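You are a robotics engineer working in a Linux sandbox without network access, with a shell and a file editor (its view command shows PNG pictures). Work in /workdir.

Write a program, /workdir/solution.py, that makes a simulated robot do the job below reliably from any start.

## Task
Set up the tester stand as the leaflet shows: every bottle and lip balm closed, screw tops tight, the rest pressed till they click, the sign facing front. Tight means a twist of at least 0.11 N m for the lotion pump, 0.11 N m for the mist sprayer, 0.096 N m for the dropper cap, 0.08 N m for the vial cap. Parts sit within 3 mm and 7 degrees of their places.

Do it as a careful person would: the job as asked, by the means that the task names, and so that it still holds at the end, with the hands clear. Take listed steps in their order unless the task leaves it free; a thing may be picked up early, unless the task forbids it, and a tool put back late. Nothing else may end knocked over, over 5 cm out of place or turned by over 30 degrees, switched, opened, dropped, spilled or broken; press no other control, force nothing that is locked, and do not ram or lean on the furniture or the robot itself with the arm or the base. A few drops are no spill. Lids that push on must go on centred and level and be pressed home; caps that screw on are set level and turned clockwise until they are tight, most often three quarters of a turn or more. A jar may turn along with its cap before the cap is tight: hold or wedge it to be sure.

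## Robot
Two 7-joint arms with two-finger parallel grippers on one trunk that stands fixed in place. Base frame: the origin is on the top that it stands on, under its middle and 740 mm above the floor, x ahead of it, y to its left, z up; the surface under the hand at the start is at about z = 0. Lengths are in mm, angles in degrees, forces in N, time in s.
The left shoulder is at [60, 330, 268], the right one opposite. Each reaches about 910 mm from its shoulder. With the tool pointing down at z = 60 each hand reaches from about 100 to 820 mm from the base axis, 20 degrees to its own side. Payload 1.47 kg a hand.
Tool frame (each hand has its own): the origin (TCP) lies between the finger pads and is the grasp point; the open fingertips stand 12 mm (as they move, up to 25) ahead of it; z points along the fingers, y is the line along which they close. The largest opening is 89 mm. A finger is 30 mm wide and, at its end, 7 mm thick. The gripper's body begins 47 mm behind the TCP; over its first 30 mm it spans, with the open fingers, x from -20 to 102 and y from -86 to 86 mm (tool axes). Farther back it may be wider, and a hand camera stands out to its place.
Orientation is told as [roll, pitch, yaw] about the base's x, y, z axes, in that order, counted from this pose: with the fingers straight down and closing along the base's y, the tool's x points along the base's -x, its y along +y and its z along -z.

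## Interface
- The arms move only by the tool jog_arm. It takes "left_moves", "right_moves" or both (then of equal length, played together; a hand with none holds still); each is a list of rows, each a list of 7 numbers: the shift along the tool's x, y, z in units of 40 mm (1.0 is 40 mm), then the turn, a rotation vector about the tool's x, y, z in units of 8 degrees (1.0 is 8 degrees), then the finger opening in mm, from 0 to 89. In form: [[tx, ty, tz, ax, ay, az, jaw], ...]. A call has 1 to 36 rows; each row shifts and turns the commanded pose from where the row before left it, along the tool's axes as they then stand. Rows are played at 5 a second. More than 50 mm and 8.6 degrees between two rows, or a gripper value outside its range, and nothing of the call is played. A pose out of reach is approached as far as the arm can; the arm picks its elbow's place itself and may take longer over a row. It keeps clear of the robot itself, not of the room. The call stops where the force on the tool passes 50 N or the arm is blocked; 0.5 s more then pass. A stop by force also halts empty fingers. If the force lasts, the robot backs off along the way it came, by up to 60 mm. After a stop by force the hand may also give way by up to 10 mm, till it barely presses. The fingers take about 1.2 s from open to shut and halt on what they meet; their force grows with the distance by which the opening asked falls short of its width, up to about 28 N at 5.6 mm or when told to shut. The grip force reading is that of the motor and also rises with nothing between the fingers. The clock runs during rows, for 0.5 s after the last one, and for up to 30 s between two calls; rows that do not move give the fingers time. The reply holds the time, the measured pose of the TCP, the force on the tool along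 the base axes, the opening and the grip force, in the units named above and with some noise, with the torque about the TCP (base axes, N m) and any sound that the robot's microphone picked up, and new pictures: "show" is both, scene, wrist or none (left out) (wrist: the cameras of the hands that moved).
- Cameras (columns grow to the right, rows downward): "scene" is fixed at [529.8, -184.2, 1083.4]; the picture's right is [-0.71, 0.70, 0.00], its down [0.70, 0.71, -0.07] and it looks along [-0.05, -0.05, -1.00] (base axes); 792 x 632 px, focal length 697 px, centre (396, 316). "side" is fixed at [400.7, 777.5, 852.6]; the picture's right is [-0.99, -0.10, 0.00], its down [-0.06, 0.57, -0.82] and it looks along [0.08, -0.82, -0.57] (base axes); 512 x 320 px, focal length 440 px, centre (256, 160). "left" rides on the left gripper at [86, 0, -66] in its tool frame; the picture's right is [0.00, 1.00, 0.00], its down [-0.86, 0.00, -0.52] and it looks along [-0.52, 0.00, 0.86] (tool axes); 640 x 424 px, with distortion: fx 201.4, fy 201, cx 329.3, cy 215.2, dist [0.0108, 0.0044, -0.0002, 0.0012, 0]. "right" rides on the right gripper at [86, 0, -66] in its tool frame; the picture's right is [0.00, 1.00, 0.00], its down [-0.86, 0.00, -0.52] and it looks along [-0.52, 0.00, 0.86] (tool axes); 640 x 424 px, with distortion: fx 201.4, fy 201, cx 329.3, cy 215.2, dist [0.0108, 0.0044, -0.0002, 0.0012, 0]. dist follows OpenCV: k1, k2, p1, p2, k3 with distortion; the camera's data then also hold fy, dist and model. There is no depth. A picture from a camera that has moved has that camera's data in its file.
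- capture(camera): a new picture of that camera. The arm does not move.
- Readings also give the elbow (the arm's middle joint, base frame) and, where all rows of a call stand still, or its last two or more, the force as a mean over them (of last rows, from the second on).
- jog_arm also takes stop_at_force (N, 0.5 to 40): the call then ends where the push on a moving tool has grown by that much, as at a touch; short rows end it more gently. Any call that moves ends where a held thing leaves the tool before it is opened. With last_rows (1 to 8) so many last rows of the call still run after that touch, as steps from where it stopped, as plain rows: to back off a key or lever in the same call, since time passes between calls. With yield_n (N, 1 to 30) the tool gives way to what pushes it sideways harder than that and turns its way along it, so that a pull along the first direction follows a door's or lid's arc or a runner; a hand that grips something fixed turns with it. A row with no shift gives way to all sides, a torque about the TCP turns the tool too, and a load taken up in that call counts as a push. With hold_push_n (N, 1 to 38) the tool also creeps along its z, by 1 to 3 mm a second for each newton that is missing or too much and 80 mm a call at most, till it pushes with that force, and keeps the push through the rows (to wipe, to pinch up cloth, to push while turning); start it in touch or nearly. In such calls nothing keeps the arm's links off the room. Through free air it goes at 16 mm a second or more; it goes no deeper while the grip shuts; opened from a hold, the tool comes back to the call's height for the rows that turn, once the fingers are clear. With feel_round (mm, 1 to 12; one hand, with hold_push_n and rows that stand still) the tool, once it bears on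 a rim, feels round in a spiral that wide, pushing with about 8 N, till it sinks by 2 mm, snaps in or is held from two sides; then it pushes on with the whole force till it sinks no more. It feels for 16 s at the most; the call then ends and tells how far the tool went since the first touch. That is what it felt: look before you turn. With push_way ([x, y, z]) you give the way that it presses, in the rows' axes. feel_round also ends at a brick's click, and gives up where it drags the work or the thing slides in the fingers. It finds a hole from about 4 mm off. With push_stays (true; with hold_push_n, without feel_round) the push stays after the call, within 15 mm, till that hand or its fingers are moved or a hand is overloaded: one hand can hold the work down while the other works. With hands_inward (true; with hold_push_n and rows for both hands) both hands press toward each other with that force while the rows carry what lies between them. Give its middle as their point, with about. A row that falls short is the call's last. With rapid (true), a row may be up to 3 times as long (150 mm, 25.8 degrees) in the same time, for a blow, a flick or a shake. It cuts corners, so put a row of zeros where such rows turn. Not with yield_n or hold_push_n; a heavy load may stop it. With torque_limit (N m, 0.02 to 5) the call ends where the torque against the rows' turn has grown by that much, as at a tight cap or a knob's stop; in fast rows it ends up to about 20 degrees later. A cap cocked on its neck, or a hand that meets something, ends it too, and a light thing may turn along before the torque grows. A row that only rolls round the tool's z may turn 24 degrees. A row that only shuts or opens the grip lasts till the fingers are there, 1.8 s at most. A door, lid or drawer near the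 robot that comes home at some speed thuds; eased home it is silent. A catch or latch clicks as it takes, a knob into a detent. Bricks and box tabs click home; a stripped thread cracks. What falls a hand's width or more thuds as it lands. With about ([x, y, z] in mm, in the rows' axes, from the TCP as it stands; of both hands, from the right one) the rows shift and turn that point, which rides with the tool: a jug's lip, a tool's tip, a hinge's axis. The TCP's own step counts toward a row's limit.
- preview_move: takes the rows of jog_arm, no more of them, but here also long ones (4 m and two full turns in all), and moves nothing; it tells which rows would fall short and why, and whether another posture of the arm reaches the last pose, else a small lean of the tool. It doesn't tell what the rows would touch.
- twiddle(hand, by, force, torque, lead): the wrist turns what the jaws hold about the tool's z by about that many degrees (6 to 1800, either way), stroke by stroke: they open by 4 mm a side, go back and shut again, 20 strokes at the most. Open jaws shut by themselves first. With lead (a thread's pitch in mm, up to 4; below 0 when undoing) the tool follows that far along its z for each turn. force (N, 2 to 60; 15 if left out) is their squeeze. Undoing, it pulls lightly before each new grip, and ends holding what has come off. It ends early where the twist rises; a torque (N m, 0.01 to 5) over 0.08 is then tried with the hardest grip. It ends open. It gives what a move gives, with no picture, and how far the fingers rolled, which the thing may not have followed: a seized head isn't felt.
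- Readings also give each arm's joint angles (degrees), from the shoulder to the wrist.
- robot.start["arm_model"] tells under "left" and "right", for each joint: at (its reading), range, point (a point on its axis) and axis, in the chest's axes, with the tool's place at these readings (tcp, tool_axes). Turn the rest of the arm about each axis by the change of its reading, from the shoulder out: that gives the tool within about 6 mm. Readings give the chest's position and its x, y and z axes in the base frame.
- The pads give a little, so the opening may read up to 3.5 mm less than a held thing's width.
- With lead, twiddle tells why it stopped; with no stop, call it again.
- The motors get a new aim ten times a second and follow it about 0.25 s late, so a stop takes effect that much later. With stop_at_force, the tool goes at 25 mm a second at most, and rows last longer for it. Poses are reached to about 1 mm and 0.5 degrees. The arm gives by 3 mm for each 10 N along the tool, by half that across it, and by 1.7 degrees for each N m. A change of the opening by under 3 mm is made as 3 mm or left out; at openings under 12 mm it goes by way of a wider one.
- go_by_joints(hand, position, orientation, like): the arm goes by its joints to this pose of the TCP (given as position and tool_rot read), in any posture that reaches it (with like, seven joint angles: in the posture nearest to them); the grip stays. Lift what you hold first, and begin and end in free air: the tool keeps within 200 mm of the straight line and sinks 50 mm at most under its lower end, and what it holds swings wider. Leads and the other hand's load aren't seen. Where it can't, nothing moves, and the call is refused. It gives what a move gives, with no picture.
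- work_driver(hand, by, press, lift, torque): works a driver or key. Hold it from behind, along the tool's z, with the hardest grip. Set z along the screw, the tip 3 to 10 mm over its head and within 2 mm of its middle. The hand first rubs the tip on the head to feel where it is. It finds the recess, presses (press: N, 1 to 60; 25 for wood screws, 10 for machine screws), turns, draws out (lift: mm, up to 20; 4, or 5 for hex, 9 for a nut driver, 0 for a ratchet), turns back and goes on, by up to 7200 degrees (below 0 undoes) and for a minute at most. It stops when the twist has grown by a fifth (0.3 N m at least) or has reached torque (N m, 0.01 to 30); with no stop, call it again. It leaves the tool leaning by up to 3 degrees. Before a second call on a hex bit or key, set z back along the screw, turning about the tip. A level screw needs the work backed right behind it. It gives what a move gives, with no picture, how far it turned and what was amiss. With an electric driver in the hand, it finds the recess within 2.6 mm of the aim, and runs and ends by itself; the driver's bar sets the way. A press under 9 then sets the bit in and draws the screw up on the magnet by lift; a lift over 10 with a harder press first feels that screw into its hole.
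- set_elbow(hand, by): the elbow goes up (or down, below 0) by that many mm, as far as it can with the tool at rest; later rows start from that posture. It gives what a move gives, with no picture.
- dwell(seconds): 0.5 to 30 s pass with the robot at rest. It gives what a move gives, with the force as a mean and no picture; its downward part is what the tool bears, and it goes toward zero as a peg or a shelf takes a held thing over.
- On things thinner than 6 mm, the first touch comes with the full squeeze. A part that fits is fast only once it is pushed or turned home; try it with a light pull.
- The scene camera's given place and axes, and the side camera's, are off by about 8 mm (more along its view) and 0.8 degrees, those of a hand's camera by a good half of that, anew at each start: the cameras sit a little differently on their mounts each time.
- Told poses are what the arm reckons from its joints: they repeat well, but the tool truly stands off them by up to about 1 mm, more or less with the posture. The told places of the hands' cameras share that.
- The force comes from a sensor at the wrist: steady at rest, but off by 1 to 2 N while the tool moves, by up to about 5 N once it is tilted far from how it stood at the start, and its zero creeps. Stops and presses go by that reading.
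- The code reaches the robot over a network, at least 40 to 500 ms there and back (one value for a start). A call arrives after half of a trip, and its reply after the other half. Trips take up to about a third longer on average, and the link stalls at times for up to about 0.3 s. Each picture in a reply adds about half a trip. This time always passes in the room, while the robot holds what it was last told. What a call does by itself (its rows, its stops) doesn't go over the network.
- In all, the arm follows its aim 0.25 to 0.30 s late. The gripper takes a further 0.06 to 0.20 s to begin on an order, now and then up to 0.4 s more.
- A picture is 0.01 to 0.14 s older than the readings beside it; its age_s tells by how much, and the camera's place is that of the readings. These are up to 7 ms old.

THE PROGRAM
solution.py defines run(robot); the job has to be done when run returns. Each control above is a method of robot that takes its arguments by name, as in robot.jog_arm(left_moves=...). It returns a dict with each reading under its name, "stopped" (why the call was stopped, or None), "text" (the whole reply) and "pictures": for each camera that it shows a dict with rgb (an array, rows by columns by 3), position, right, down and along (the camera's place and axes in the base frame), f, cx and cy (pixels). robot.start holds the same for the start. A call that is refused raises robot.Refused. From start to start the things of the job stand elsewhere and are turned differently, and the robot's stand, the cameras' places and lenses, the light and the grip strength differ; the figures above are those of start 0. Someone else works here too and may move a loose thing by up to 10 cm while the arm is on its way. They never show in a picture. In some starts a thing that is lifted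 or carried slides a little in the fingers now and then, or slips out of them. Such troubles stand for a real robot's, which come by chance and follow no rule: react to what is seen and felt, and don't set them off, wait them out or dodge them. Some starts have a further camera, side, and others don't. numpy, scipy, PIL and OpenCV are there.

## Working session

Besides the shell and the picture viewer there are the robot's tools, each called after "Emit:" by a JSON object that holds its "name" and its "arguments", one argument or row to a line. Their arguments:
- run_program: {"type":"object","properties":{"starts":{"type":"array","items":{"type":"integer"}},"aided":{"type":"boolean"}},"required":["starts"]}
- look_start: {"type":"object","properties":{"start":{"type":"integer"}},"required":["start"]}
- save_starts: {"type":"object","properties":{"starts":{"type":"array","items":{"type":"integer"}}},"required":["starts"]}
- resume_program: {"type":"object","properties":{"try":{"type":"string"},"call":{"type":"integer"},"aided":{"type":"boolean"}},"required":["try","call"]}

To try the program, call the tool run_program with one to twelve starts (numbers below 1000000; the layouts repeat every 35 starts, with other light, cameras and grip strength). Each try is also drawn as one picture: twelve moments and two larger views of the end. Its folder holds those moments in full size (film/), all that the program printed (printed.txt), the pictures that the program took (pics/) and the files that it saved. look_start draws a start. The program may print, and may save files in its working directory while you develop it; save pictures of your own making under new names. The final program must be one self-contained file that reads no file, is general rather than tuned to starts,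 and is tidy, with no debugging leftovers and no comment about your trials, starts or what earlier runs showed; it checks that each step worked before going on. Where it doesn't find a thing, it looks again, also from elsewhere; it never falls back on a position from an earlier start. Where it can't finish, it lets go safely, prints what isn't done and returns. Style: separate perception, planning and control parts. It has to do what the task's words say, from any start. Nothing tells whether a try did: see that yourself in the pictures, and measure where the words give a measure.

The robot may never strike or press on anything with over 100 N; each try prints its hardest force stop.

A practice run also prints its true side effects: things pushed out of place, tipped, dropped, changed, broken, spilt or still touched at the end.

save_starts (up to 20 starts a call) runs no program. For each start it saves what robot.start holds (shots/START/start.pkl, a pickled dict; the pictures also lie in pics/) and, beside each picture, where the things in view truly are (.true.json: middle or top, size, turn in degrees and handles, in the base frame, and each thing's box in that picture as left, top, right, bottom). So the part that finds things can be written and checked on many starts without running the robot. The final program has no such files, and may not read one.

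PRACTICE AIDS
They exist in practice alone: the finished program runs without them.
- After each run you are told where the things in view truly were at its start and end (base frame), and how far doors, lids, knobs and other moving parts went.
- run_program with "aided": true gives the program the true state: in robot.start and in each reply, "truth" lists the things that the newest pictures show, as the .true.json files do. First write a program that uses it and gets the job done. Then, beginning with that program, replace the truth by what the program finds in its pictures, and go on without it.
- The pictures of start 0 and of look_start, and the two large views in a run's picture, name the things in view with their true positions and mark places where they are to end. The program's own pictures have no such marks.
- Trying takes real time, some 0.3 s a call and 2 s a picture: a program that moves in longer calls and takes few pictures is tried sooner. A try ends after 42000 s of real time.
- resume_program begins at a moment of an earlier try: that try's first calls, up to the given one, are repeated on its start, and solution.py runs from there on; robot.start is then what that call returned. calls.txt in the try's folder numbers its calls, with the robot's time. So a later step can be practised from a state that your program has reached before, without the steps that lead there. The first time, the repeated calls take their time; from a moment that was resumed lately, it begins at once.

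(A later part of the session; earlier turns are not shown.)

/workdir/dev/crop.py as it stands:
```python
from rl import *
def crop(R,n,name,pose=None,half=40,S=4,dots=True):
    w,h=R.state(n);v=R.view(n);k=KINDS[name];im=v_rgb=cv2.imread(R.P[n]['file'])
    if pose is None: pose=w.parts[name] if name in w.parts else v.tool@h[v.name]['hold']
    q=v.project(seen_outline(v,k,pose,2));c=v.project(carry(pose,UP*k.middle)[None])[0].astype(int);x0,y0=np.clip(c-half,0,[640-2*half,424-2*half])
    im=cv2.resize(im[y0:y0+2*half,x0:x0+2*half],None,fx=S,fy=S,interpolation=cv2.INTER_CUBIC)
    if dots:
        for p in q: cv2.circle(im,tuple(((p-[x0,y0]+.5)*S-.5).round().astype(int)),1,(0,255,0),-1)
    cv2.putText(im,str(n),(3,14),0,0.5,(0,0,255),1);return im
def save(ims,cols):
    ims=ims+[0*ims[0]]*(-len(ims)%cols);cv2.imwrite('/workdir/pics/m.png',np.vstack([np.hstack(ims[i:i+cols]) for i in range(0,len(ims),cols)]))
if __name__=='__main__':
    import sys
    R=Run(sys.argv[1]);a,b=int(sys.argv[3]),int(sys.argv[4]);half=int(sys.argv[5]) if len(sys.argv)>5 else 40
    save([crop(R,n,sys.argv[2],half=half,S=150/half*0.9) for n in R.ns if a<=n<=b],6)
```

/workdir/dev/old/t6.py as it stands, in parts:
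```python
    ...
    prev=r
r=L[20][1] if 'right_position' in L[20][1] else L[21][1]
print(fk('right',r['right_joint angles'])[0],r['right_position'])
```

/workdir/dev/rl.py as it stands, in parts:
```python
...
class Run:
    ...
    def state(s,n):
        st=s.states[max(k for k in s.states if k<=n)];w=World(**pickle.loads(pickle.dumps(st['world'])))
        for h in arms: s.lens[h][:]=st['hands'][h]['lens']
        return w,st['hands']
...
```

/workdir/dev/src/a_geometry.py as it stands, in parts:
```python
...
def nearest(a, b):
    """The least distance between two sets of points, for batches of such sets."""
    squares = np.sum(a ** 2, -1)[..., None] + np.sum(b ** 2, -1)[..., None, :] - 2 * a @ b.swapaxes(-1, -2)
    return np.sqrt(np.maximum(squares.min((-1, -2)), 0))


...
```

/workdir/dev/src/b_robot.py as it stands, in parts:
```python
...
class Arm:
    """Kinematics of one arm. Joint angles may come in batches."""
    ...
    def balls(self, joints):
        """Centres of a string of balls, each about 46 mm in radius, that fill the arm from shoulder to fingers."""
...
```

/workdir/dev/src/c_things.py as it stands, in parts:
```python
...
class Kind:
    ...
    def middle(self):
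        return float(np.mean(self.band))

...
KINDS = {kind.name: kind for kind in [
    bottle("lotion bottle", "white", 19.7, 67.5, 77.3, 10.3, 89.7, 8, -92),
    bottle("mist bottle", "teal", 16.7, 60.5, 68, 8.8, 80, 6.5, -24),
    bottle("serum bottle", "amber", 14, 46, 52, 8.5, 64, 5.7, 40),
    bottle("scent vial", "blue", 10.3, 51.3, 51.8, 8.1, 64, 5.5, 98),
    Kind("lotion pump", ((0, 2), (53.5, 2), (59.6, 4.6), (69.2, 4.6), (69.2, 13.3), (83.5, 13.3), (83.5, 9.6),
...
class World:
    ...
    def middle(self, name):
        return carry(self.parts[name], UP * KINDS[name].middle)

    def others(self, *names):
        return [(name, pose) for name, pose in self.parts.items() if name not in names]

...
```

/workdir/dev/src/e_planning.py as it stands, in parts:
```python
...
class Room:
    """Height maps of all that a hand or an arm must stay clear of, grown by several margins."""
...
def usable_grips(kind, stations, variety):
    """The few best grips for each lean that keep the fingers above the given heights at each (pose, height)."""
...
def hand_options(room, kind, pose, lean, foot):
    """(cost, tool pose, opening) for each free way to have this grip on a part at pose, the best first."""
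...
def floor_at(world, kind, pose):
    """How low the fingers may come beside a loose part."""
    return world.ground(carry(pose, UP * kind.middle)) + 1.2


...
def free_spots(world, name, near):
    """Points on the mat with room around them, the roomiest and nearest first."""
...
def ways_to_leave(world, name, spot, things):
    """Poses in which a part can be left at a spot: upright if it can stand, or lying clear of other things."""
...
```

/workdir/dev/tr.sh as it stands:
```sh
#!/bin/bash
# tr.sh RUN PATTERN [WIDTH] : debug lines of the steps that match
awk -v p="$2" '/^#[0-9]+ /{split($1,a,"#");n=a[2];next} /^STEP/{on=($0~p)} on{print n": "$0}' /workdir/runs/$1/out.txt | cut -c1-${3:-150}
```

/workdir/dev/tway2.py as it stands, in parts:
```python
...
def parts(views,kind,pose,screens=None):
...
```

```bash
cd /workdir/dev; python - <<'E'
from crop import *
R=Run('034_start23')
ims=[]
ns=[n for n in R.ns if 894<=n<=990];print(ns)
for n in ns[:3]+ns[-3:]:
    im=cv2.imread(R.P[n]['file']); cv2.putText(im,str(n),(3,24),0,0.8,(0,0,255),2); ims.append(im)
save(ims,3)
E
```

```text
[899, 901, 903, 908, 910, 912, 918, 920, 925, 927, 936, 938, 940, 947, 949, 951, 956, 958, 960, 965, 967, 969, 975, 977, 980, 985, 987, 989]
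```

View /workdir/pics/m.png

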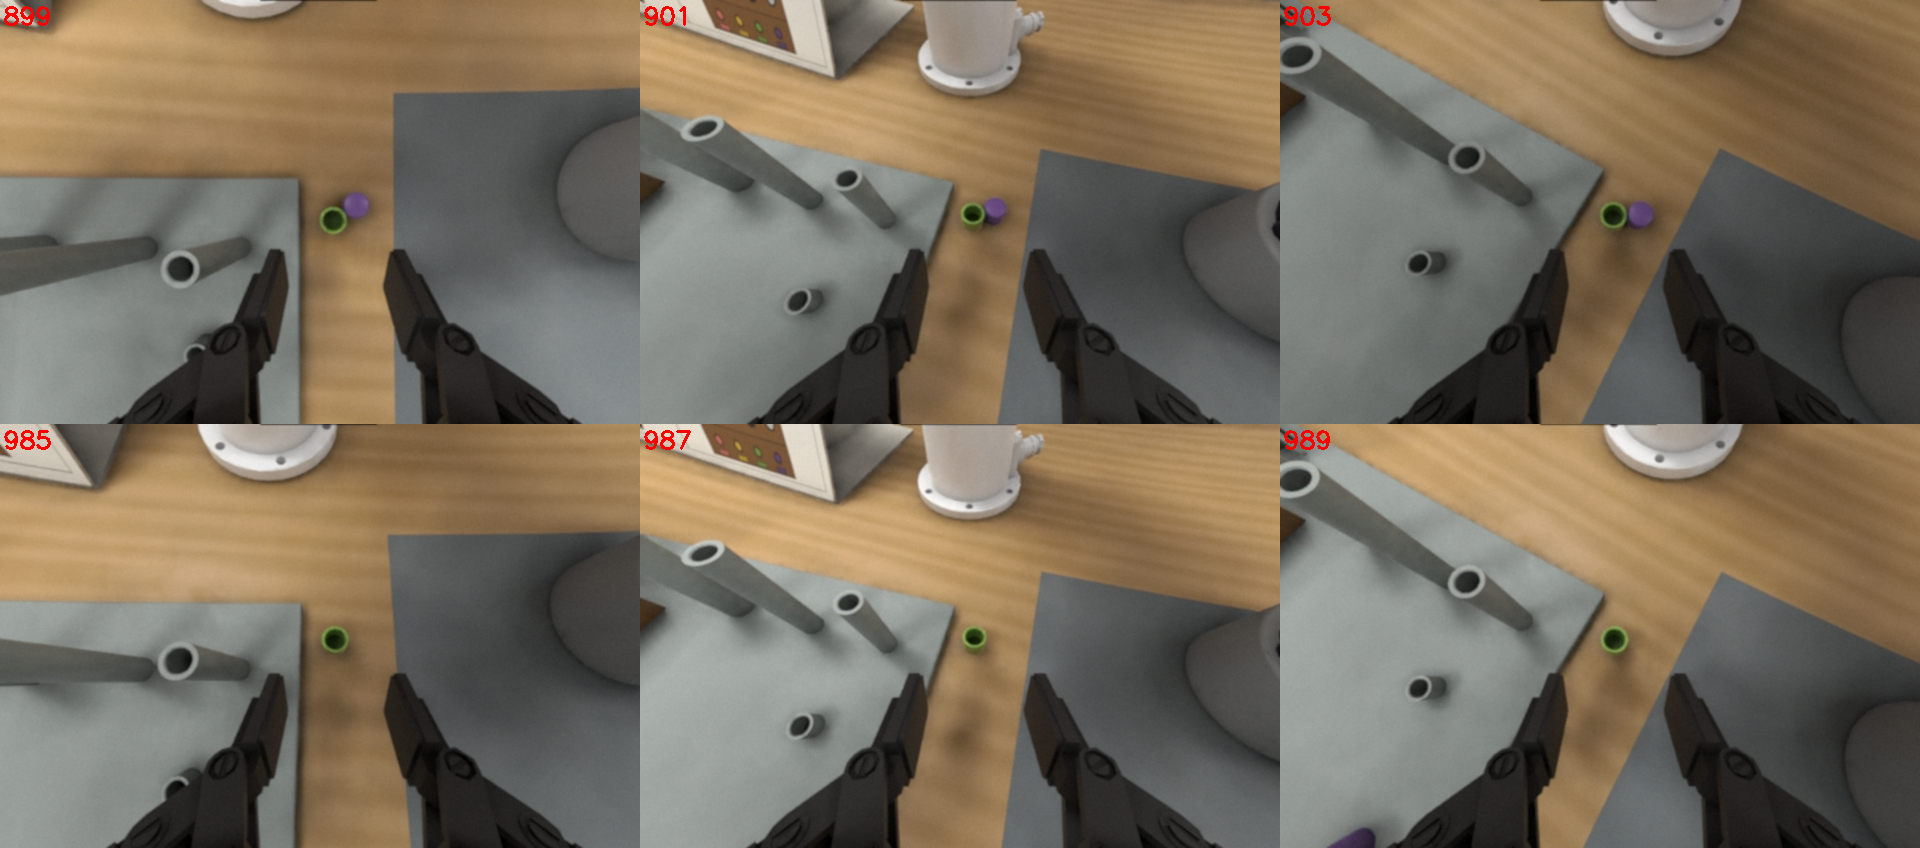

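```bash
cd /workdir/dev; cat thard.py | head -50; cat dry.py | head -80; cat ed.py
```

```text
from dryjob import *
import io,contextlib
for f,name in(('hard0_b','dropper cap'),('hard10_b','dropper cap'),('hard0_loti','lotion pump'),('hard0_drop','dropper cap'),('hard3_roll','roller insert'),('hard5_drop','dropper cap')):
    w=World(**pickle.load(open(f'worlds/{f}.pkl','rb')));t=time.process_time();buf=io.StringIO();w.missing=set()
    with contextlib.redirect_stdout(buf): job=dryjob(w,[name])
    print(f,f'{time.process_time()-t:.0f}s',name in w.closed,[l[:100] for l in buf.getvalue().split('\n') if l.startswith(('Trouble','!!!','PLAN'))],flush=True)
"""Development only: python dry.py RUN runs solution.py on a kinematic stand-in from the end of that run."""
import sys,os,runpy,re;sys.path.insert(0,'/workdir/dev')
from harness import *
from b_robot import *
class Fake:
    class Refused(Exception):pass
    def __init__(s,q):
        s.q=q;s.w={'left':45.,'right':45.};s.arm={h:Arm(h) for h in q};s.start=s.rd()
    def rd(s):
        r={'t':0,'stopped':None,'text':'','pictures':{}}
        for h in s.q:
            T=s.arm[h].tool(s.q[h]);r.update({h+'_position':T[:3,3],h+'_tool_rot':roll_pitch_yaw(T[:3,:3]@tool_axes(180.,0.).T),h+'_joint angles':s.q[h],h+'_grip_width':s.w[h],h+'_grip_force':0,h+'_contact_force':[0,0,0],h+'_moment':[0,0,0]})
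        return r
    def go_by_joints(s,hand,position,orientation,like): s.q[hand]=np.array(like);return s.rd()
    def dwell(s,**k):return s.rd()
    def twiddle(s,**k):return s.rd()
    def capture(s,camera):return{'pictures':{camera:{}}}
    def jog_arm(s,**k):
        for h in s.q:
            if h+'_moves' not in k:continue
            T=s.arm[h].tool(s.q[h]);P=[];assert 1<=len(k[h+'_moves'])<=36
            for r in k[h+'_moves']:
                r=np.array(r);assert np.linalg.norm(r[:3])*40<=50 and np.linalg.norm(r[3:6])*8<=(24 if np.abs(r[:5]).max()<1e-6 else 8.6),r
                T=T@make_pose(Rotation.from_rotvec(r[3:6]*8,degrees=True).as_matrix(),r[:3]*40);P.append(T);s.w[h]=r[6] or 20
            tr,ok=s.arm[h].follow(s.q[h][None],P);s.q[h]=tr[0,-1]
            if not ok[0] or s.arm[h].slack(tr).min()<0:print('!!! jog leaves the reach',s.q[h])
        return s.rd()
if __name__=='__main__':
    r=load(sys.argv[1]);r=[p for p in r if p['n']<=(int(sys.argv[2]) if len(sys.argv)>2 else 1e9)][-1]['reading'];os.chdir('/tmp')
    try: runpy.run_path('/workdir/solution.py')['run'](Fake({h:np.array(r[h+'_joint angles']) for h in('left','right')}))
    finally:
        sys.stdout=sys.__stdout__;print(''.join(l[:200].rstrip()+'\n' for l in open('out.txt') if not l.startswith('#')))
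def sub(f,a,b,n=1):
    p=f'/workdir/dev/src/{f}.py';t=open(p).read();assert t.count(a)>=1,(f,a[:70]);open(p,'w').write(t.replace(a,b,n))
def cut(f,start,end,new):
    """replaces from the line that begins with start up to (not including) the one that begins with end"""
    p=f'/workdir/dev/src/{f}.py';t=open(p).read();i=t.index(start);j=t.index(end,i+1) if end else len(t);open(p,'w').write(t[:i]+new+t[j:])
```

```bash
cd /workdir/dev; cat > t23.py <<'E'
from rl import *
import time
R=Run('034_start23')
w,h=R.state(951)
name='green cap';k=KINDS[name];src=w.parts[name]
arm=Arm('right');left=Arm('left')
r=R.P[951]['reading'];q=np.array(r['right_joint angles']);ql=np.array(r['left_joint angles'])
room=Room(w,w.others(),left.balls(ql),handled=name)
spots,things=free_spots(w,name,w.middle(name));print(len(spots))
g=usable_grips(k,[(src,floor_at(w,k,src))],6);print(sorted({l for l,f,c in g}))
for pose in ways_to_leave(w,name,spots[0],things)[:3]:
    g=usable_grips(k,[(src,floor_at(w,k,src)),(pose,floor_at(w,k,pose))],6)
    print(pose[:3,2].round(1),[(l,round(c,1),len(hand_options(room,k,src,l,f)),len(hand_options(room,k,pose,l,f))) for l,f,c in g])
    g=usable_grips(k,[(pose,floor_at(w,k,pose))],6);print(sorted({l for l,f,c in g}))
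E
python t23.py
```

```text
21
[np.float64(-175.0), np.float64(-170.0), np.float64(-165.0), np.float64(-160.0), np.float64(-155.0), np.float64(-150.0), np.float64(-145.0), np.float64(-140.0), np.float64(-135.0), np.float64(-130.0), np.float64(-125.0), np.float64(-120.0), np.float64(-115.0), np.float64(-110.0), np.float64(-105.0), np.float64(-100.0), np.float64(-95.0), np.float64(-90.0), np.float64(-85.0), np.float64(-80.0), np.float64(120.0), np.float64(125.0), np.float64(130.0), np.float64(135.0), np.float64(140.0), np.float64(145.0), np.float64(150.0), np.float64(155.0), np.float64(160.0), np.float64(165.0), np.float64(170.0), np.float64(175.0), np.float64(180.0)]
[0. 0. 1.] []
[np.float64(-60.0), np.float64(-55.0), np.float64(-50.0), np.float64(-45.0), np.float64(-40.0), np.float64(-35.0), np.float64(-30.0), np.float64(-25.0), np.float64(-20.0), np.float64(-15.0), np.float64(-10.0), np.float64(-5.0), np.float64(0.0), np.float64(5.0), np.float64(10.0), np.float64(15.0), np.float64(20.0), np.float64(25.0), np.float64(30.0), np.float64(35.0), np.float64(40.0), np.float64(45.0), np.float64(50.0), np.float64(55.0), np.float64(60.0), np.float64(65.0), np.float64(70.0), np.float64(75.0), np.float64(80.0), np.float64(85.0), np.float64(90.0), np.float64(95.0), np.float64(100.0)]
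[-0.7  0.7  0. ] [(np.float64(180.0), np.float64(4.7), 14, 0), (np.float64(-90.0), np.float64(4.7), 0, 0), (np.float64(-95.0), np.float64(5.3), 0, 0), (np.float64(-175.0), np.float64(5.7), 16, 0), (np.float64(175.0), np.float64(6.2), 14, 0), (np.float64(-100.0), np.float64(6.4), 0, 0), (np.float64(-85.0), np.float64(7.1), 0, 0), (np.float64(170.0), np.float64(7.7), 13, 0), (np.float64(180.0), np.float64(8.4), 15, 0), (np.float64(165.0), np.float64(9.4), 11, 0), (np.float64(-175.0), np.float64(9.6), 33, 0)]
[np.float64(-175.0), np.float64(-170.0), np.float64(-150.0), np.float64(-145.0), np.float64(-140.0), np.float64(-135.0), np.float64(-130.0), np.float64(-125.0), np.float64(-120.0), np.float64(-115.0), np.float64(-110.0), np.float64(-105.0), np.float64(-100.0), np.float64(-95.0), np.float64(-90.0), np.float64(-85.0), np.float64(-80.0), np.float64(-75.0), np.float64(-70.0), np.float64(-65.0), np.float64(-60.0), np.float64(-55.0), np.float64(-50.0), np.float64(-45.0), np.float64(-40.0), np.float64(-35.0), np.float64(-30.0), np.float64(-25.0), np.float64(-20.0), np.float64(-15.0), np.float64(-10.0), np.float64(-5.0), np.float64(0.0), np.float64(5.0), np.float64(10.0), np.float64(30.0), np.float64(35.0), np.float64(40.0), np.float64(45.0), np.float64(50.0), np.float64(55.0), np.float64(60.0), np.float64(65.0), np.float64(70.0), np.float64(75.0), np.float64(80.0), np.float64(85.0), np.float64(90.0), np.float64(95.0), np.float64(100.0), np.float64(105.0), np.float64(110.0), np.float64(115.0), np.float64(120.0), np.float64(125.0), np.float64(130.0), np.float64(135.0), np.float64(140.0), np.float64(145.0), np.float64(150.0), np.float64(155.0), np.float64(160.0), np.float64(165.0), np.float64(170.0), np.float64(175.0), np.float64(180.0)]
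[-1. -0.  0.] [(np.float64(180.0), np.float64(4.7), 14, 0), (np.float64(-90.0), np.float64(4.7), 0, 1), (np.float64(-95.0), np.float64(5.3), 0, 1), (np.float64(-175.0), np.float64(5.7), 16, 0), (np.float64(175.0), np.float64(6.2), 14, 0), (np.float64(-100.0), np.float64(6.4), 0, 1), (np.float64(-85.0), np.float64(7.1), 0, 1), (np.float64(170.0), np.float64(7.7), 13, 0), (np.float64(180.0), np.float64(8.4), 15, 0), (np.float64(165.0), np.float64(9.4), 11, 0), (np.float64(-175.0), np.float64(9.6), 33, 0)]
[np.float64(-175.0), np.float64(-170.0), np.float64(-150.0), np.float64(-145.0), np.float64(-140.0), np.float64(-135.0), np.float64(-130.0), np.float64(-125.0), np.float64(-120.0), np.float64(-115.0), np.float64(-110.0), np.float64(-105.0), np.float64(-100.0), np.float64(-95.0), np.float64(-90.0), np.float64(-85.0), np.float64(-80.0), np.float64(-75.0), np.float64(-70.0), np.float64(-65.0), np.float64(-60.0), np.float64(-55.0), np.float64(-50.0), np.float64(-45.0), np.float64(-40.0), np.float64(-35.0), np.float64(-30.0), np.float64(-25.0), np.float64(-20.0), np.float64(-15.0), np.float64(-10.0), np.float64(-5.0), np.float64(0.0), np.float64(5.0), np.float64(10.0), np.float64(30.0), np.float64(35.0), np.float64(40.0), np.float64(45.0), np.float64(50.0), np.float64(55.0), np.float64(60.0), np.float64(65.0), np.float64(70.0), np.float64(75.0), np.float64(80.0), np.float64(85.0), np.float64(90.0), np.float64(95.0), np.float64(100.0), np.float64(105.0), np.float64(110.0), np.float64(115.0), np.float64(120.0), np.float64(125.0), np.float64(130.0), np.float64(135.0), np.float64(140.0), np.float64(145.0), np.float64(150.0), np.float64(155.0), np.float64(160.0), np.float64(165.0), np.float64(170.0), np.float64(175.0), np.float64(180.0)]
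```

```bash
cd /workdir/dev; cat > tbody.py <<'E'
from rl import *
import glob
arm=Arm('right')
def rep(q,tag):
    b=arm.balls(np.array(q,float));d0=np.hypot(b[:,0],b[:,1]);d1=np.hypot(b[:,0]-60,b[:,1]+330)
    i=np.argmin(d0[6:])+6;j=np.argmin((d1+np.maximum(b[:,2]-300,0))[10:])+10
    print(tag,np.round(q),'trunk',i,round(d0[i]),round(b[i,2]),'column',j,round(d1[j]),round(b[j,2]),'own',round(float(min(nearest(b[None,20:],b[None,:16])[0],nearest(b[None,16:],b[None,:6])[0]))),'cost',end=' ')
    print([ (k,round(d0[k]),round(b[k,2])) for k in range(len(b)) if d0[k]<215])
R=Run('034_start26')
for n in R.ns:
    if 551<=n<=745:
        r=R.P[n]['reading']
        if r['right_position'][2]<62 and abs(r['right_position'][0]-145)<25: rep(r['right_joint angles'],f"{n} {np.round(r['right_position'])}")
R=Run('033_start15')
for n in (607,612): r=R.P[n]['reading'];rep(r['right_joint angles'],f"{n} {np.round(r['right_position'])}")
E
python tbody.py; grep -h "out of reach" ../runs/034_start26/out.txt | cut -c1-90; grep -l "robot's body" ../runs/*/out.txt
```

```text
561 [ 144. -232.   57.] [ 122.  -50. -106.  150.  155.  -49.   71.] trunk 21 269 167 column 21 128 167 own 159 cost []
578 [ 150. -191.   59.] [ 129.  -42.  -77.  159.  -38.   76. -148.] trunk 19 225 222 column 21 142 167 own 175 cost []
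591 [ 142. -231.   57.] [  56.   15.  -52.  158. -145.  -47.   -4.] trunk 21 250 163 column 21 126 163 own 160 cost []
606 [ 150. -191.   60.] [ 128.  -40.  -76.  160.  -36.   74. -149.] trunk 19 226 222 column 21 143 167 own 175 cost []
619 [ 143. -232.   57.] [  60.   17.  -58.  159. -143.  -48.   -8.] trunk 21 252 164 column 21 124 164 own 159 cost []
635 [ 150. -192.   60.] [ 128.  -43.  -77.  160.  -38.   76. -148.] trunk 19 226 223 column 21 142 167 own 174 cost []
648 [ 142. -231.   57.] [  62.   17.  -59.  158. -142.  -48.   -8.] trunk 21 250 163 column 21 125 163 own 159 cost []
663 [ 150. -191.   59.] [ 129.  -42.  -77.  160.  -38.   75. -148.] trunk 19 225 222 column 21 142 166 own 175 cost []
676 [ 142. -232.   58.] [  61.   17.  -59.  159. -143.  -49.   -8.] trunk 21 251 165 column 21 125 165 own 159 cost []
691 [ 150. -192.   60.] [ 127.  -41.  -76.  160.  -36.   74. -149.] trunk 19 227 223 column 21 142 167 own 174 cost []
706 [ 143. -232.   57.] [ 122.  -51. -105.  151.  155.  -49.   72.] trunk 21 269 167 column 21 127 167 own 159 cost []
723 [ 151. -192.   60.] [ 129.  -43.  -77.  159.  -38.   76. -148.] trunk 19 226 222 column 21 143 167 own 175 cost []
736 [ 143. -231.   57.] [  55.   14.  -52.  158. -145.  -46.   -4.] trunk 21 250 163 column 21 126 163 own 161 cost []
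607 [ 143. -262.   65.] [ 118.  -55.  -87.  159.  -40.   91. -138.] trunk 22 291 114 column 21 111 174 own 146 cost []
612 [ 143. -261.   40.] [ 122.  -54.  -94.  159.  -44.   87. -138.] trunk 22 291 89 column 21 111 149 own 163 cost []
#562 904s R jog5 {'stop_at_force': 4.0} p[144.4,-232.0,56.0] r[0,40,-26] F[0.3,-0.8,-0.7] 
#563 905s R jog8 {'stop_at_force': 4.0} p[144.4,-232.1,56.0] r[0,40,-26] F[0.3,-1.0,-1.0] 
#592 961s R jog5 {'stop_at_force': 4.0} p[142.6,-231.2,55.7] r[-0,30,-26] F[0.3,-1.0,-0.7]
#593 962s R jog8 {'stop_at_force': 4.0} p[142.7,-231.1,55.7] r[-0,30,-26] F[0.4,-0.7,-0.7]
#620 1011s R jog5 {'stop_at_force': 4.0} p[143.1,-232.1,57.3] r[-0,30,-27] F[0.5,-1.1,-0.8
#621 1012s R jog9 {'stop_at_force': 4.0} p[143.0,-232.1,57.3] r[-0,30,-27] F[0.4,-0.8,-1.0
#649 1064s R jog5 {'stop_at_force': 4.0} p[142.7,-231.2,55.9] r[-0,30,-26] F[0.3,-0.8,-1.6
#650 1065s R jog8 {'stop_at_force': 4.0} p[142.7,-231.1,55.9] r[-0,30,-26] F[0.4,-1.0,-1.4
#677 1116s R jog5 {'stop_at_force': 4.0} p[141.6,-231.7,58.2] r[-0,30,-27] F[0.4,-0.8,-0.5
#678 1117s R jog9 {'stop_at_force': 4.0} p[141.6,-231.7,58.2] r[-0,30,-27] F[0.4,-0.7,-0.8
#707 1172s R jog5 {'stop_at_force': 4.0} p[143.9,-231.5,55.0] r[-0,40,-26] F[0.4,-0.8,-1.2
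#708 1172s R jog8 {'stop_at_force': 4.0} p[143.9,-231.5,55.0] r[-0,40,-26] F[0.8,-0.7,-1.0
#737 1228s R jog5 {'stop_at_force': 4.0} p[143.1,-231.2,56.0] r[0,30,-27] F[0.6,-0.7,-0.9]
#738 1228s R jog8 {'stop_at_force': 4.0} p[143.2,-231.2,56.0] r[0,30,-26] F[0.7,-0.5,-0.9]
../runs/033_start15/out.txt
../runs/034_start26/out.txt
```

```bash
cd /workdir/dev; cat > tbody.py <<'E'
from rl import *
import glob
arm=Arm('right')
def seg(b):  # distance to the column (axis from z=0 to the shoulder)
    return np.sqrt((b[...,0]-60)**2+(b[...,1]+330)**2+np.maximum(b[...,2]-268,0)**2)
def rep(q,tag):
    b=arm.balls(np.array(q,float));print(tag,np.round(q).astype(int),seg(b)[13:].round().astype(int),b[19:,2].round().astype(int))
R=Run('034_start26')
for n in (561,591,706):r=R.P[n]['reading'];rep(r['right_joint angles'],f"BAD {n}")
R=Run('033_start15')
for n in (607,612): r=R.P[n]['reading'];rep(r['right_joint angles'],f"{n}")
rows=[]
for d in sorted(glob.glob('/workdir/runs/03[1-4]_start*')):
    try: R=Run(d.split('/')[-1]+'')
    except Exception as e: continue
    for n in R.ns:
        q=np.array(R.P[n]['reading']['right_joint angles']);b=arm.balls(q);s=seg(b)[16:]
        if s.min()<135: rows.append((s.min(),d[-11:],n,q))
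for s,d,n,q in sorted(rows,key=lambda r:r[0])[:45]:
    if '034_start26' not in d or not 551<n<740: rep(q,f'{d} {n}')
E
python tbody.py
```

```text
BAD 561 [ 122  -50 -106  150  155  -49   71] [268 253 262 278 297 231 199 171 128 147 133] [202 156 167 110  72]
BAD 591 [  56   15  -52  158 -145  -47   -4] [240 265 269 274 238 201 178 158 126 142 132] [221 169 163 117  74]
BAD 706 [ 122  -51 -105  151  155  -49   72] [267 252 260 276 296 230 199 170 127 146 132] [202 156 167 110  72]
607 [ 118  -55  -87  159  -40   91 -138] [236 264 268 275 235 285 242 200 111 157 121] [198 156 174 114  79]
612 [ 122  -54  -94  159  -44   87 -138] [236 265 269 274 233 284 242 199 111 157 122] [174 132 149  89  54]
/032_start7 330 [ 90 -25 -41 164 154 -38  76] [217 195 197 210 235 163 151 151 103 152 152] [268 208 158 148  98]
/032_start7 323 [ 89 -24 -41 164 154 -38  77] [217 196 198 211 235 163 151 151 104 152 152] [268 208 158 148  98]
/032_start7 325 [ 94 -20 -46 164 153 -32  76] [214 192 193 206 232 157 152 152 104 152 153] [247 187 137 127  77]
/031_start8 326 [ 97 -27 -49 163 155 -40  82] [220 199 201 214 238 166 152 148 110 145 143] [269 209 165 149  99]
/031_start8 319 [ 94 -25 -48 162 157 -40  79] [222 203 205 218 240 168 152 149 110 145 142] [268 209 165 149  99]
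033_start15 605 [ 114  -57  -81  159  -37   95 -138] [237 263 266 274 237 283 241 199 110 156 121] [220 178 195 135 100]
033_start15 612 [ 122  -54  -94  159  -44   87 -138] [236 265 269 274 233 284 242 199 111 157 122] [174 132 149  89  54]
033_start15 607 [ 118  -55  -87  159  -40   91 -138] [236 264 268 275 235 285 242 200 111 157 121] [198 156 174 114  79]
/031_start8 321 [100 -20 -56 163 158 -33  75] [221 203 205 218 239 163 155 151 112 148 145] [246 186 143 126  76]
/032_start3 605 [ 101   29 -109  156 -142  -46  -47] [248 276 281 289 252 213 199 195 116 190 186] [269 210 165 150 100]
/032_start3 600 [  93   27 -101  156 -140  -41  -49] [245 274 278 286 246 208 200 195 117 190 186] [246 186 143 127  77]
/032_start3 598 [  98   30 -107  155 -141  -47  -46] [250 279 284 293 254 216 202 197 119 192 188] [269 209 166 149 100]
032_start11 533 [118 -30 -62 152 148 -53  39] [263 242 250 267 298 232 209 200 122 196 192] [308 248 204 189 139]
034_start23 521 [ 86 -21 -36 162 158 -37  81] [224 207 209 222 242 168 156 157 122 157 157] [271 211 160 151 101]
032_start11 540 [117 -28 -62 151 150 -52  36] [265 246 254 271 300 234 210 202 123 197 192] [307 247 204 188 138]
034_start29 1562 [ 118   33 -116  154 -146  -51  -69] [254 280 285 295 260 220 199 192 123 187 183] [295 235 192 175 126]
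032_start11 535 [130 -22 -79 154 147 -41  37] [256 234 241 258 289 217 207 202 123 197 192] [256 196 153 137  87]
034_start23 516 [ 88 -16 -40 162 160 -32  78] [223 206 208 221 240 163 158 158 123 158 158] [250 190 139 130  80]
034_start29 1555 [ 119   34 -117  155 -146  -51  -72] [252 278 283 292 257 218 197 191 124 186 183] [295 235 192 175 126]
032_start10 332 [ 87  53 -95 157  37  89 139] [242 215 220 236 272 296 255 214 125 173 138] [209 165 180 121  85]
034_start29 1557 [ 106   27 -101  156 -143  -40  -72] [246 274 278 287 249 207 198 193 125 188 183] [247 187 144 127  77]
034_start23 514 [ 86 -21 -37 162 159 -38  82] [225 209 211 224 244 170 157 157 126 157 157] [271 211 161 151 101]
033_start14 311 [  44  -18   12  162 -157  -32  -75] [224 240 242 250 225 167 162 170 128 178 184] [271 212 150 153 103]
031_start13 188 [ 115  -49  -64  164  -37   76 -142] [216 239 240 246 208 270 242 218 129 193 173] [254 199 184 145  99]
033_start14 318 [  43  -18   12  162 -157  -32  -77] [225 241 244 252 226 168 164 171 130 179 186] [271 212 150 153 104]
031_start13 181 [ 115  -49  -65  164  -37   76 -142] [217 240 241 248 210 271 244 219 130 194 173] [253 198 184 144  98]
031_start13 183 [ 118  -46  -71  165  -40   71 -143] [213 238 238 244 204 270 244 219 131 194 174] [231 176 162 122  77]
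033_start14 313 [  44  -12   11  162 -156  -28  -78] [224 240 242 250 224 165 166 173 132 180 186] [250 191 130 132  83]
033_start15 719 [  27  -16   23  158 -157  -29  -45] [237 255 258 267 242 182 183 194 132 204 213] [268 209 146 150 101]
033_start17 487 [ 81 -19 -46 160 159 -30 -16] [231 214 218 231 251 174 171 175 132 178 182] [256 196 140 136  86]
033_start15 726 [  27  -16   23  158 -156  -29  -47] [237 255 259 268 242 183 184 194 132 204 213] [267 208 146 149 100]
```

```bash
cd /workdir/runs; grep -H -B4 "feel_round" 03[1-4]_start*/out.txt | grep -E "INSERT|HOLD|feel_round" | sed -E "s/\{'hold_push.*\]\}//; s/r\[.*first touch//" | cut -c1-130; echo; grep -h "^INSERT" 03[2-4]_start*/out.txt | awk '{k=$2" "$3; g=$5; if(g>3) b[k]=b[k]" "g; n[k]++} END{for(k in n) print k,n[k],b[k]}' | cut -c1-260; grep -h "^PRESS" 03[2-4]_start*/out.txt | awk '{k=$2" "$3; f=$5+0; if(!(k in lo)||f<lo[k])lo[k]=f; if(!(k in hi)||f>hi[k])hi[k]=f; n[k]++} END{for(k in n) print k,n[k],lo[k],hi[k]}'; cd ../dev;  ./tr.sh 034_start26 "slim" 150 | tail -42 | awk 'NR<14||NR>38'
```

```text
031_start0/out.txt-INSERT mist sprayer gap 4.4 foot 53.5 [ 0.3 -0.4]
031_start0/out.txt-HOLD 0.56 n295 d0.29 [ 0.1 -0.   0.1] 0.1
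031_start0/out.txt:#195 344s R jog3  p[522.2,-359.6,137.7] : [0.5, 0.4, -0.2]
031_start13/out.txt-INSERT lotion pump gap 4.3 foot 53.9 [0.9 0. ]
031_start13/out.txt-HOLD 0.52 n295 d0.52 [-0.9  0.1  0.1] 0.3
031_start13/out.txt:#220 373s R jog3  p[570.0,-389.7,142.8] : [-0.6, -1.2, 0.1]
031_start13/out.txt-INSERT mist sprayer gap 2.7 foot 52.5 [ 0.7 -0.2]
031_start13/out.txt-HOLD 0.68 n269 d0.45 [-0.2  0.2 -0. ] 0.3
031_start13/out.txt:#287 523s R jog3  p[520.3,-365.6,133.1] : [-1.6, -0.2, -4.5]
031_start3/out.txt-INSERT lotion pump gap 3.9 foot 53.4 [ 0.  -0.3]
031_start3/out.txt-HOLD 0.61 n290 d0.42 [-0.5  0.1  0. ] 0.1
031_start3/out.txt:#170 258s R jog3  p[568.8,-389.2,133.3] : [-0.5, 0.0, -2.0]
031_start8/out.txt-INSERT dropper cap gap 2.9 foot 50.8 [0.1 0. ]
031_start8/out.txt-HOLD 0.66 n172 d0.40 [-0.1 -0.3  0. ] 0.1
031_start8/out.txt:#346 610s R jog3  p[485.2,-299.2,105.4] : [-0.4, 0.8, -2.1]
032_start10/out.txt-INSERT mist sprayer gap 5.3 foot 55.0 [0.7 0.2]
032_start10/out.txt-HOLD 0.65 n279 d0.30 [ 0.1 -0.2  0.2] 0.1
032_start10/out.txt:#275 454s R jog3  p[524.4,-364.3,141.7] : [1.8, -0.5, 0.1]
032_start6/out.txt-INSERT mist sprayer gap 3.1 foot 52.8 [ 0.5 -0.4]
032_start6/out.txt-HOLD 0.85 n181 d0.66 [-0.1  0.5  0. ] 0.1
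032_start6/out.txt:#286 526s R jog3  p[521.4,-360.8,133.3] : [-1.7, 2.1, -1.1]
032_start7/out.txt-INSERT lotion pump gap 2.8 foot 51.7 [ 0.3 -0.1]
032_start7/out.txt-HOLD 0.85 n282 d0.36 [ 0.  -0.2 -0.1] 0.2
032_start7/out.txt:#187 284s R jog3  p[576.3,-397.8,131.3] : [1.1, -3.5, -5.7]
033_start0/out.txt-INSERT dropper cap gap 5.7 foot 54.5 [0.  0.1]
033_start0/out.txt-HOLD 0.87 n152 d0.41 [-0.8 -0.  -0.1] 0.1
033_start0/out.txt:#368 640s R jog3  p[480.9,-299.0,108.7] : [-1.3, 0.7, -0.7]
033_start10/out.txt-INSERT lotion pump gap 3.2 foot 52.3 [ 0.1 -0.4]
033_start10/out.txt-HOLD 0.86 n244 d0.39 [ 0.2 -0.1  0.1] 0.1
033_start10/out.txt:#200 324s R jog3  p[576.3,-392.2,135.2] : [-0.7, 0.3, -1.1]
033_start10/out.txt-INSERT dropper cap gap 4.5 foot 53.3 [0.5 0.1]
033_start10/out.txt-HOLD 0.84 n127 d0.57 [-0.3 -0.3  0. ] 0.2
033_start10/out.txt:#401 724s R jog3  p[482.5,-298.4,111.7] : [-2.0, 1.2, -5.5]
033_start14/out.txt-INSERT mist sprayer gap 3.4 foot 52.8 [0.3 0.4]
033_start14/out.txt-HOLD 0.71 n280 d0.25 [-0.1  0.4 -0.1] 0.1
033_start14/out.txt:#248 405s R jog3  p[485.1,-328.6,133.6] : [-1.1, 0.6, -0.7]
033_start15/out.txt-INSERT dropper cap gap 4.2 foot 52.9 [ 0.3 -0.5]
033_start15/out.txt-HOLD 0.88 n165 d0.40 [-0.4  0.4 -0.1] 0.1
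033_start15/out.txt:#360 607s R jog3  p[481.7,-299.9,105.4] : [-1.4, -0.7, -2.2]
033_start16/out.txt-INSERT mist sprayer gap 3.8 foot 53.3 [0.4 0.8]
033_start16/out.txt-HOLD 0.71 n264 d0.28 [ 0.   0.2 -0.1] 0.3
033_start16/out.txt:#252 415s R jog3  p[522.7,-363.5,136.6] : [0.7, 0.1, -0.1]
033_start18/out.txt-INSERT lotion pump gap 4.0 foot 53.3 [0.2 0. ]
033_start18/out.txt-HOLD 0.85 n253 d0.41 [ 0.   0.1 -0.1] 0.3
033_start18/out.txt:#220 334s R jog3  p[569.9,-391.3,132.5] : [-0.1, -2.4, -6.5]
033_start18/out.txt-INSERT dropper cap gap 4.1 foot 52.3 [-0.3 -0.8]
033_start18/out.txt-HOLD 0.88 n158 d0.44 [ 0.3 -0.4 -0.1] 0.1
033_start18/out.txt:#364 627s R jog3  p[481.7,-298.0,108.1] : [-0.9, 0.0, -0.7]
033_start19/out.txt-INSERT lotion pump gap 3.4 foot 53.0 [ 0.  -0.2]
033_start19/out.txt-HOLD 0.94 n238 d0.47 [-0.4  0.1  0. ] 0.1
033_start19/out.txt:#231 391s R jog3  p[574.9,-384.6,136.5] : [5.4, 5.1, -4.3]
034_start22/out.txt-INSERT lotion pump gap 2.8 foot 51.9 [-0.1 -0.5]
034_start22/out.txt-HOLD 0.88 n222 d0.53 [-0.1 -0.2 -0. ] 0.1
034_start22/out.txt:#187 319s R jog3  p[566.3,-390.8,136.9] : [0.2, 0.6, -0.5]
034_start23/out.txt-INSERT lotion pump gap 3.2 foot 52.1 [0.3 0.5]
034_start23/out.txt-HOLD 0.83 n237 d0.48 [ 0.1  0.2 -0. ] 0.3
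034_start23/out.txt:#186 297s R jog3  p[570.4,-390.9,140.5] : [-1.0, -1.1, 0.3]
034_start24/out.txt-INSERT lotion pump gap 3.9 foot 53.6 [0.1 0. ]
034_start24/out.txt-HOLD 0.86 n268 d0.37 [ 0.  0. -0.] 0.1
034_start24/out.txt:#273 466s R jog3  p[573.8,-395.7,132.3] : [-0.7, 1.1, -4.8]
034_start24/out.txt-INSERT mist sprayer gap 4.4 foot 54.1 [ 0.4 -0.5]
034_start24/out.txt-HOLD 0.72 n278 d0.26 [ 0.2 -0.2  0.2] 0.1
034_start24/out.txt:#341 627s R jog3  p[517.9,-359.6,133.7] : [-2.1, -0.2, -5.6]
034_start24/out.txt-INSERT dropper cap gap 4.3 foot 52.8 [0.4 0.3]
034_start24/out.txt-HOLD 0.83 n148 d0.49 [ 0.1 -0.  -0.1] 0.1
034_start24/out.txt:#416 792s R jog3  p[480.3,-300.5,115.7] : [-0.5, -0.1, -2.1]
034_start27/out.txt-INSERT lotion pump gap 3.2 foot 52.9 [-0.  1.]
034_start27/out.txt-HOLD 0.88 n234 d0.45 [-0.1 -0.1 -0. ] 0.1
034_start27/out.txt:#204 396s R jog3  p[570.5,-390.5,140.8] : [0.8, -0.8, 0.2]
034_start28/out.txt-INSERT dropper cap gap 4.4 foot 52.7 [ 0.1 -0.4]
034_start28/out.txt-HOLD 0.83 n165 d0.43 [ 0.2  0.1 -0.1] 0.2
034_start28/out.txt:#342 715s R jog3  p[484.5,-298.0,106.7] : [1.2, -0.3, -2.0]
034_start29/out.txt-INSERT lotion pump gap 4.4 foot 53.7 [0.3 0.1]
034_start29/out.txt-HOLD 0.89 n223 d0.47 [-0.1 -0.   0. ] 0.2
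034_start29/out.txt:#246 405s R jog3  p[570.0,-389.2,136.8] : [-0.9, 0.5, -0.7]
034_start29/out.txt-INSERT vial cap gap 17.8 foot 110.5 [ 0.1 -0.2]
034_start29/out.txt-HOLD 0.85 n74 d0.62 [-6.7  0.2  0.9] 11.9
034_start29/out.txt:#1286 2095s R jog3  p[423.6,-255.8,131.7] : [0.9, 1.6, -0.3]
034_start30/out.txt-INSERT lotion pump gap 7.9 foot 57.0 [-0.9 -0.5]
034_start30/out.txt-HOLD 0.88 n241 d0.56 [-3.4 -0.3  0.1] 2.4
034_start30/out.txt:#241 375s R jog3  p[569.2,-391.3,137.6] : [-0.5, -0.8, -5.6]

dropper cap 26  5.7 4.5 4.2 4.1 4.3 4.4
sign gap 90  foot foot foot foot foot foot foot foot foot foot foot foot foot foot foot foot foot foot foot foot foot foot foot foot foot foot foot foot foot foot foot foot foot foot foot foot foot foot foot foot foot foot foot foot foot foot foot foot foot fo
serum bottle 33  13.4 13.7 12.8 12.9 13.6
roller insert 36  3.1 3.1 3.3 4.3 7.8 7.7
purple cap 34  9.2 9.6 10.0 9.4 10.9
pink cap 59  11.7 12.0 11.8 11.8 11.7 11.8 11.7 11.7 11.8 11.7 11.7 11.8 11.7 11.9 11.8 11.6 11.7 11.8 11.7 11.6 11.6 11.7 11.7 11.7 11.7 11.6 11.7 11.6 11.6 8.2
pink tube 35  11.2 11.1 10.7 11.8 12.6 11.3
yellow cap 29  4.5
mist bottle 30  12.9
green tube 38  10.6 11.2 10.8 10.9 10.5 10.4 12.7 14.5 11.6 11.7
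slim cover 58  6.0 4.6 5.3 4.9 5.5 21.3 21.0 20.8 20.9 20.9 20.9 20.8 20.9 20.8 20.9 20.8 20.8 20.8 20.8 20.7 21.0 21.1 20.8 21.0 20.8 20.7 21.1 20.9 20.9 20.9 20.8 20.9 21.1 20.9 5.3 5.1
green cap 28  9.0 9.2
scent vial 62  19.0 20.5 18.8 19.9 18.2 19.4 18.4 18.1 18.2 19.5 20.2 20.4 20.1 20.3 19.9 4.1 12.2 12.8 14.5 13.9 14.8 12.8 13.1 11.3 11.0 11.9 10.5 12.7 11.3 11.0 12.9 12.7 11.4 9.3
purple tube 37  10.6 11.0 11.3 10.6 11.7 10.8 11.9 12.8
yellow tube 37  12.3 12.3 12.1 12.5 12.0 13.3 11.2 11.7
lotion pump 29  3.2 4.0 3.4 3.2 3.9 3.2 4.4 7.9
vial cap 29  3.8 3.6 5.0 3.9 5.2 17.8 3.7
wide cover 41  5.0 4.3 5.5 4.4 5.4 5.4 6.2 7.5 5.9 7.4 6.5 7.6 6.1 4.8 5.1 6.0 6.1 6.3 5.8
mist sprayer 29  5.3 3.1 3.4 3.8 4.4
lotion bottle 47  12.6 13.7 12.5 14.6 13.0 12.5 13.7 13.6 15.0 14.3 14.6 12.9 14.4 13.8 13.8 13.6 13.9 14.9
roller insert 30 -0.3 1.9
purple cap 29 0.3 1.8
pink cap 29 0.3 2.1
yellow cap 29 0.3 1.8
slim cover 28 -0.1 1.7
green cap 26 0.4 1.6
wide cover 28 0 1.3
741: STEP slim cover
754: LOCATE slim cover set() [349.1 196.6  10.8] [ 0.   0.1 -0.1] h-26 t90
757: PLAN slim cover 21.7 right span22 [ 5.7  0.  35.3] (19, 50, 40, 13.0) (-285, -40, 40, 1.3)
764: SIGHT slim cover 0.96 0.96 n67 d0.39 [-0.7  0.  -0. ]
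766: SIGHT slim cover 0.94 0.97 n70 d0.39 [ 0.3 -0.1  0. ]
771: HOLD 0.98 n47 d0.68 [-0.3  0.1  0.5] 0.8
775: HOLD 0.94 n66 d0.48 [0.2 0.1 0.4] 0.1
779: HOLD 0.92 n125 d0.30 [-0.3 -0.1 -0.3] 0.0
779: WAYUP -0.007645607
779: SEATED mist sprayer 0.73 n558 d0.29 [-1.9 -0.9  0.1] [-23.8  18.   44.1]
781: INSERT slim cover gap 21.3 foot 139.9 [ 1.1 -0.7]
782: HOLD 0.88 n48 d0.51 [0.2 0.  0.3] 0.1
785: INSERT slim cover gap 21.0 foot 139.5 [ 0.3 -0.6]
863: INSERT slim cover gap 21.1 foot 139.5 [ 0.1 -0.4]
866: INSERT slim cover gap 20.9 foot 139.4 [0.  0.2]
866: Trouble: the slim cover does not go into its place.
871: HOLD 0.90 n52 d0.40 [-0.2 -0.  -0.2] 0.0
```

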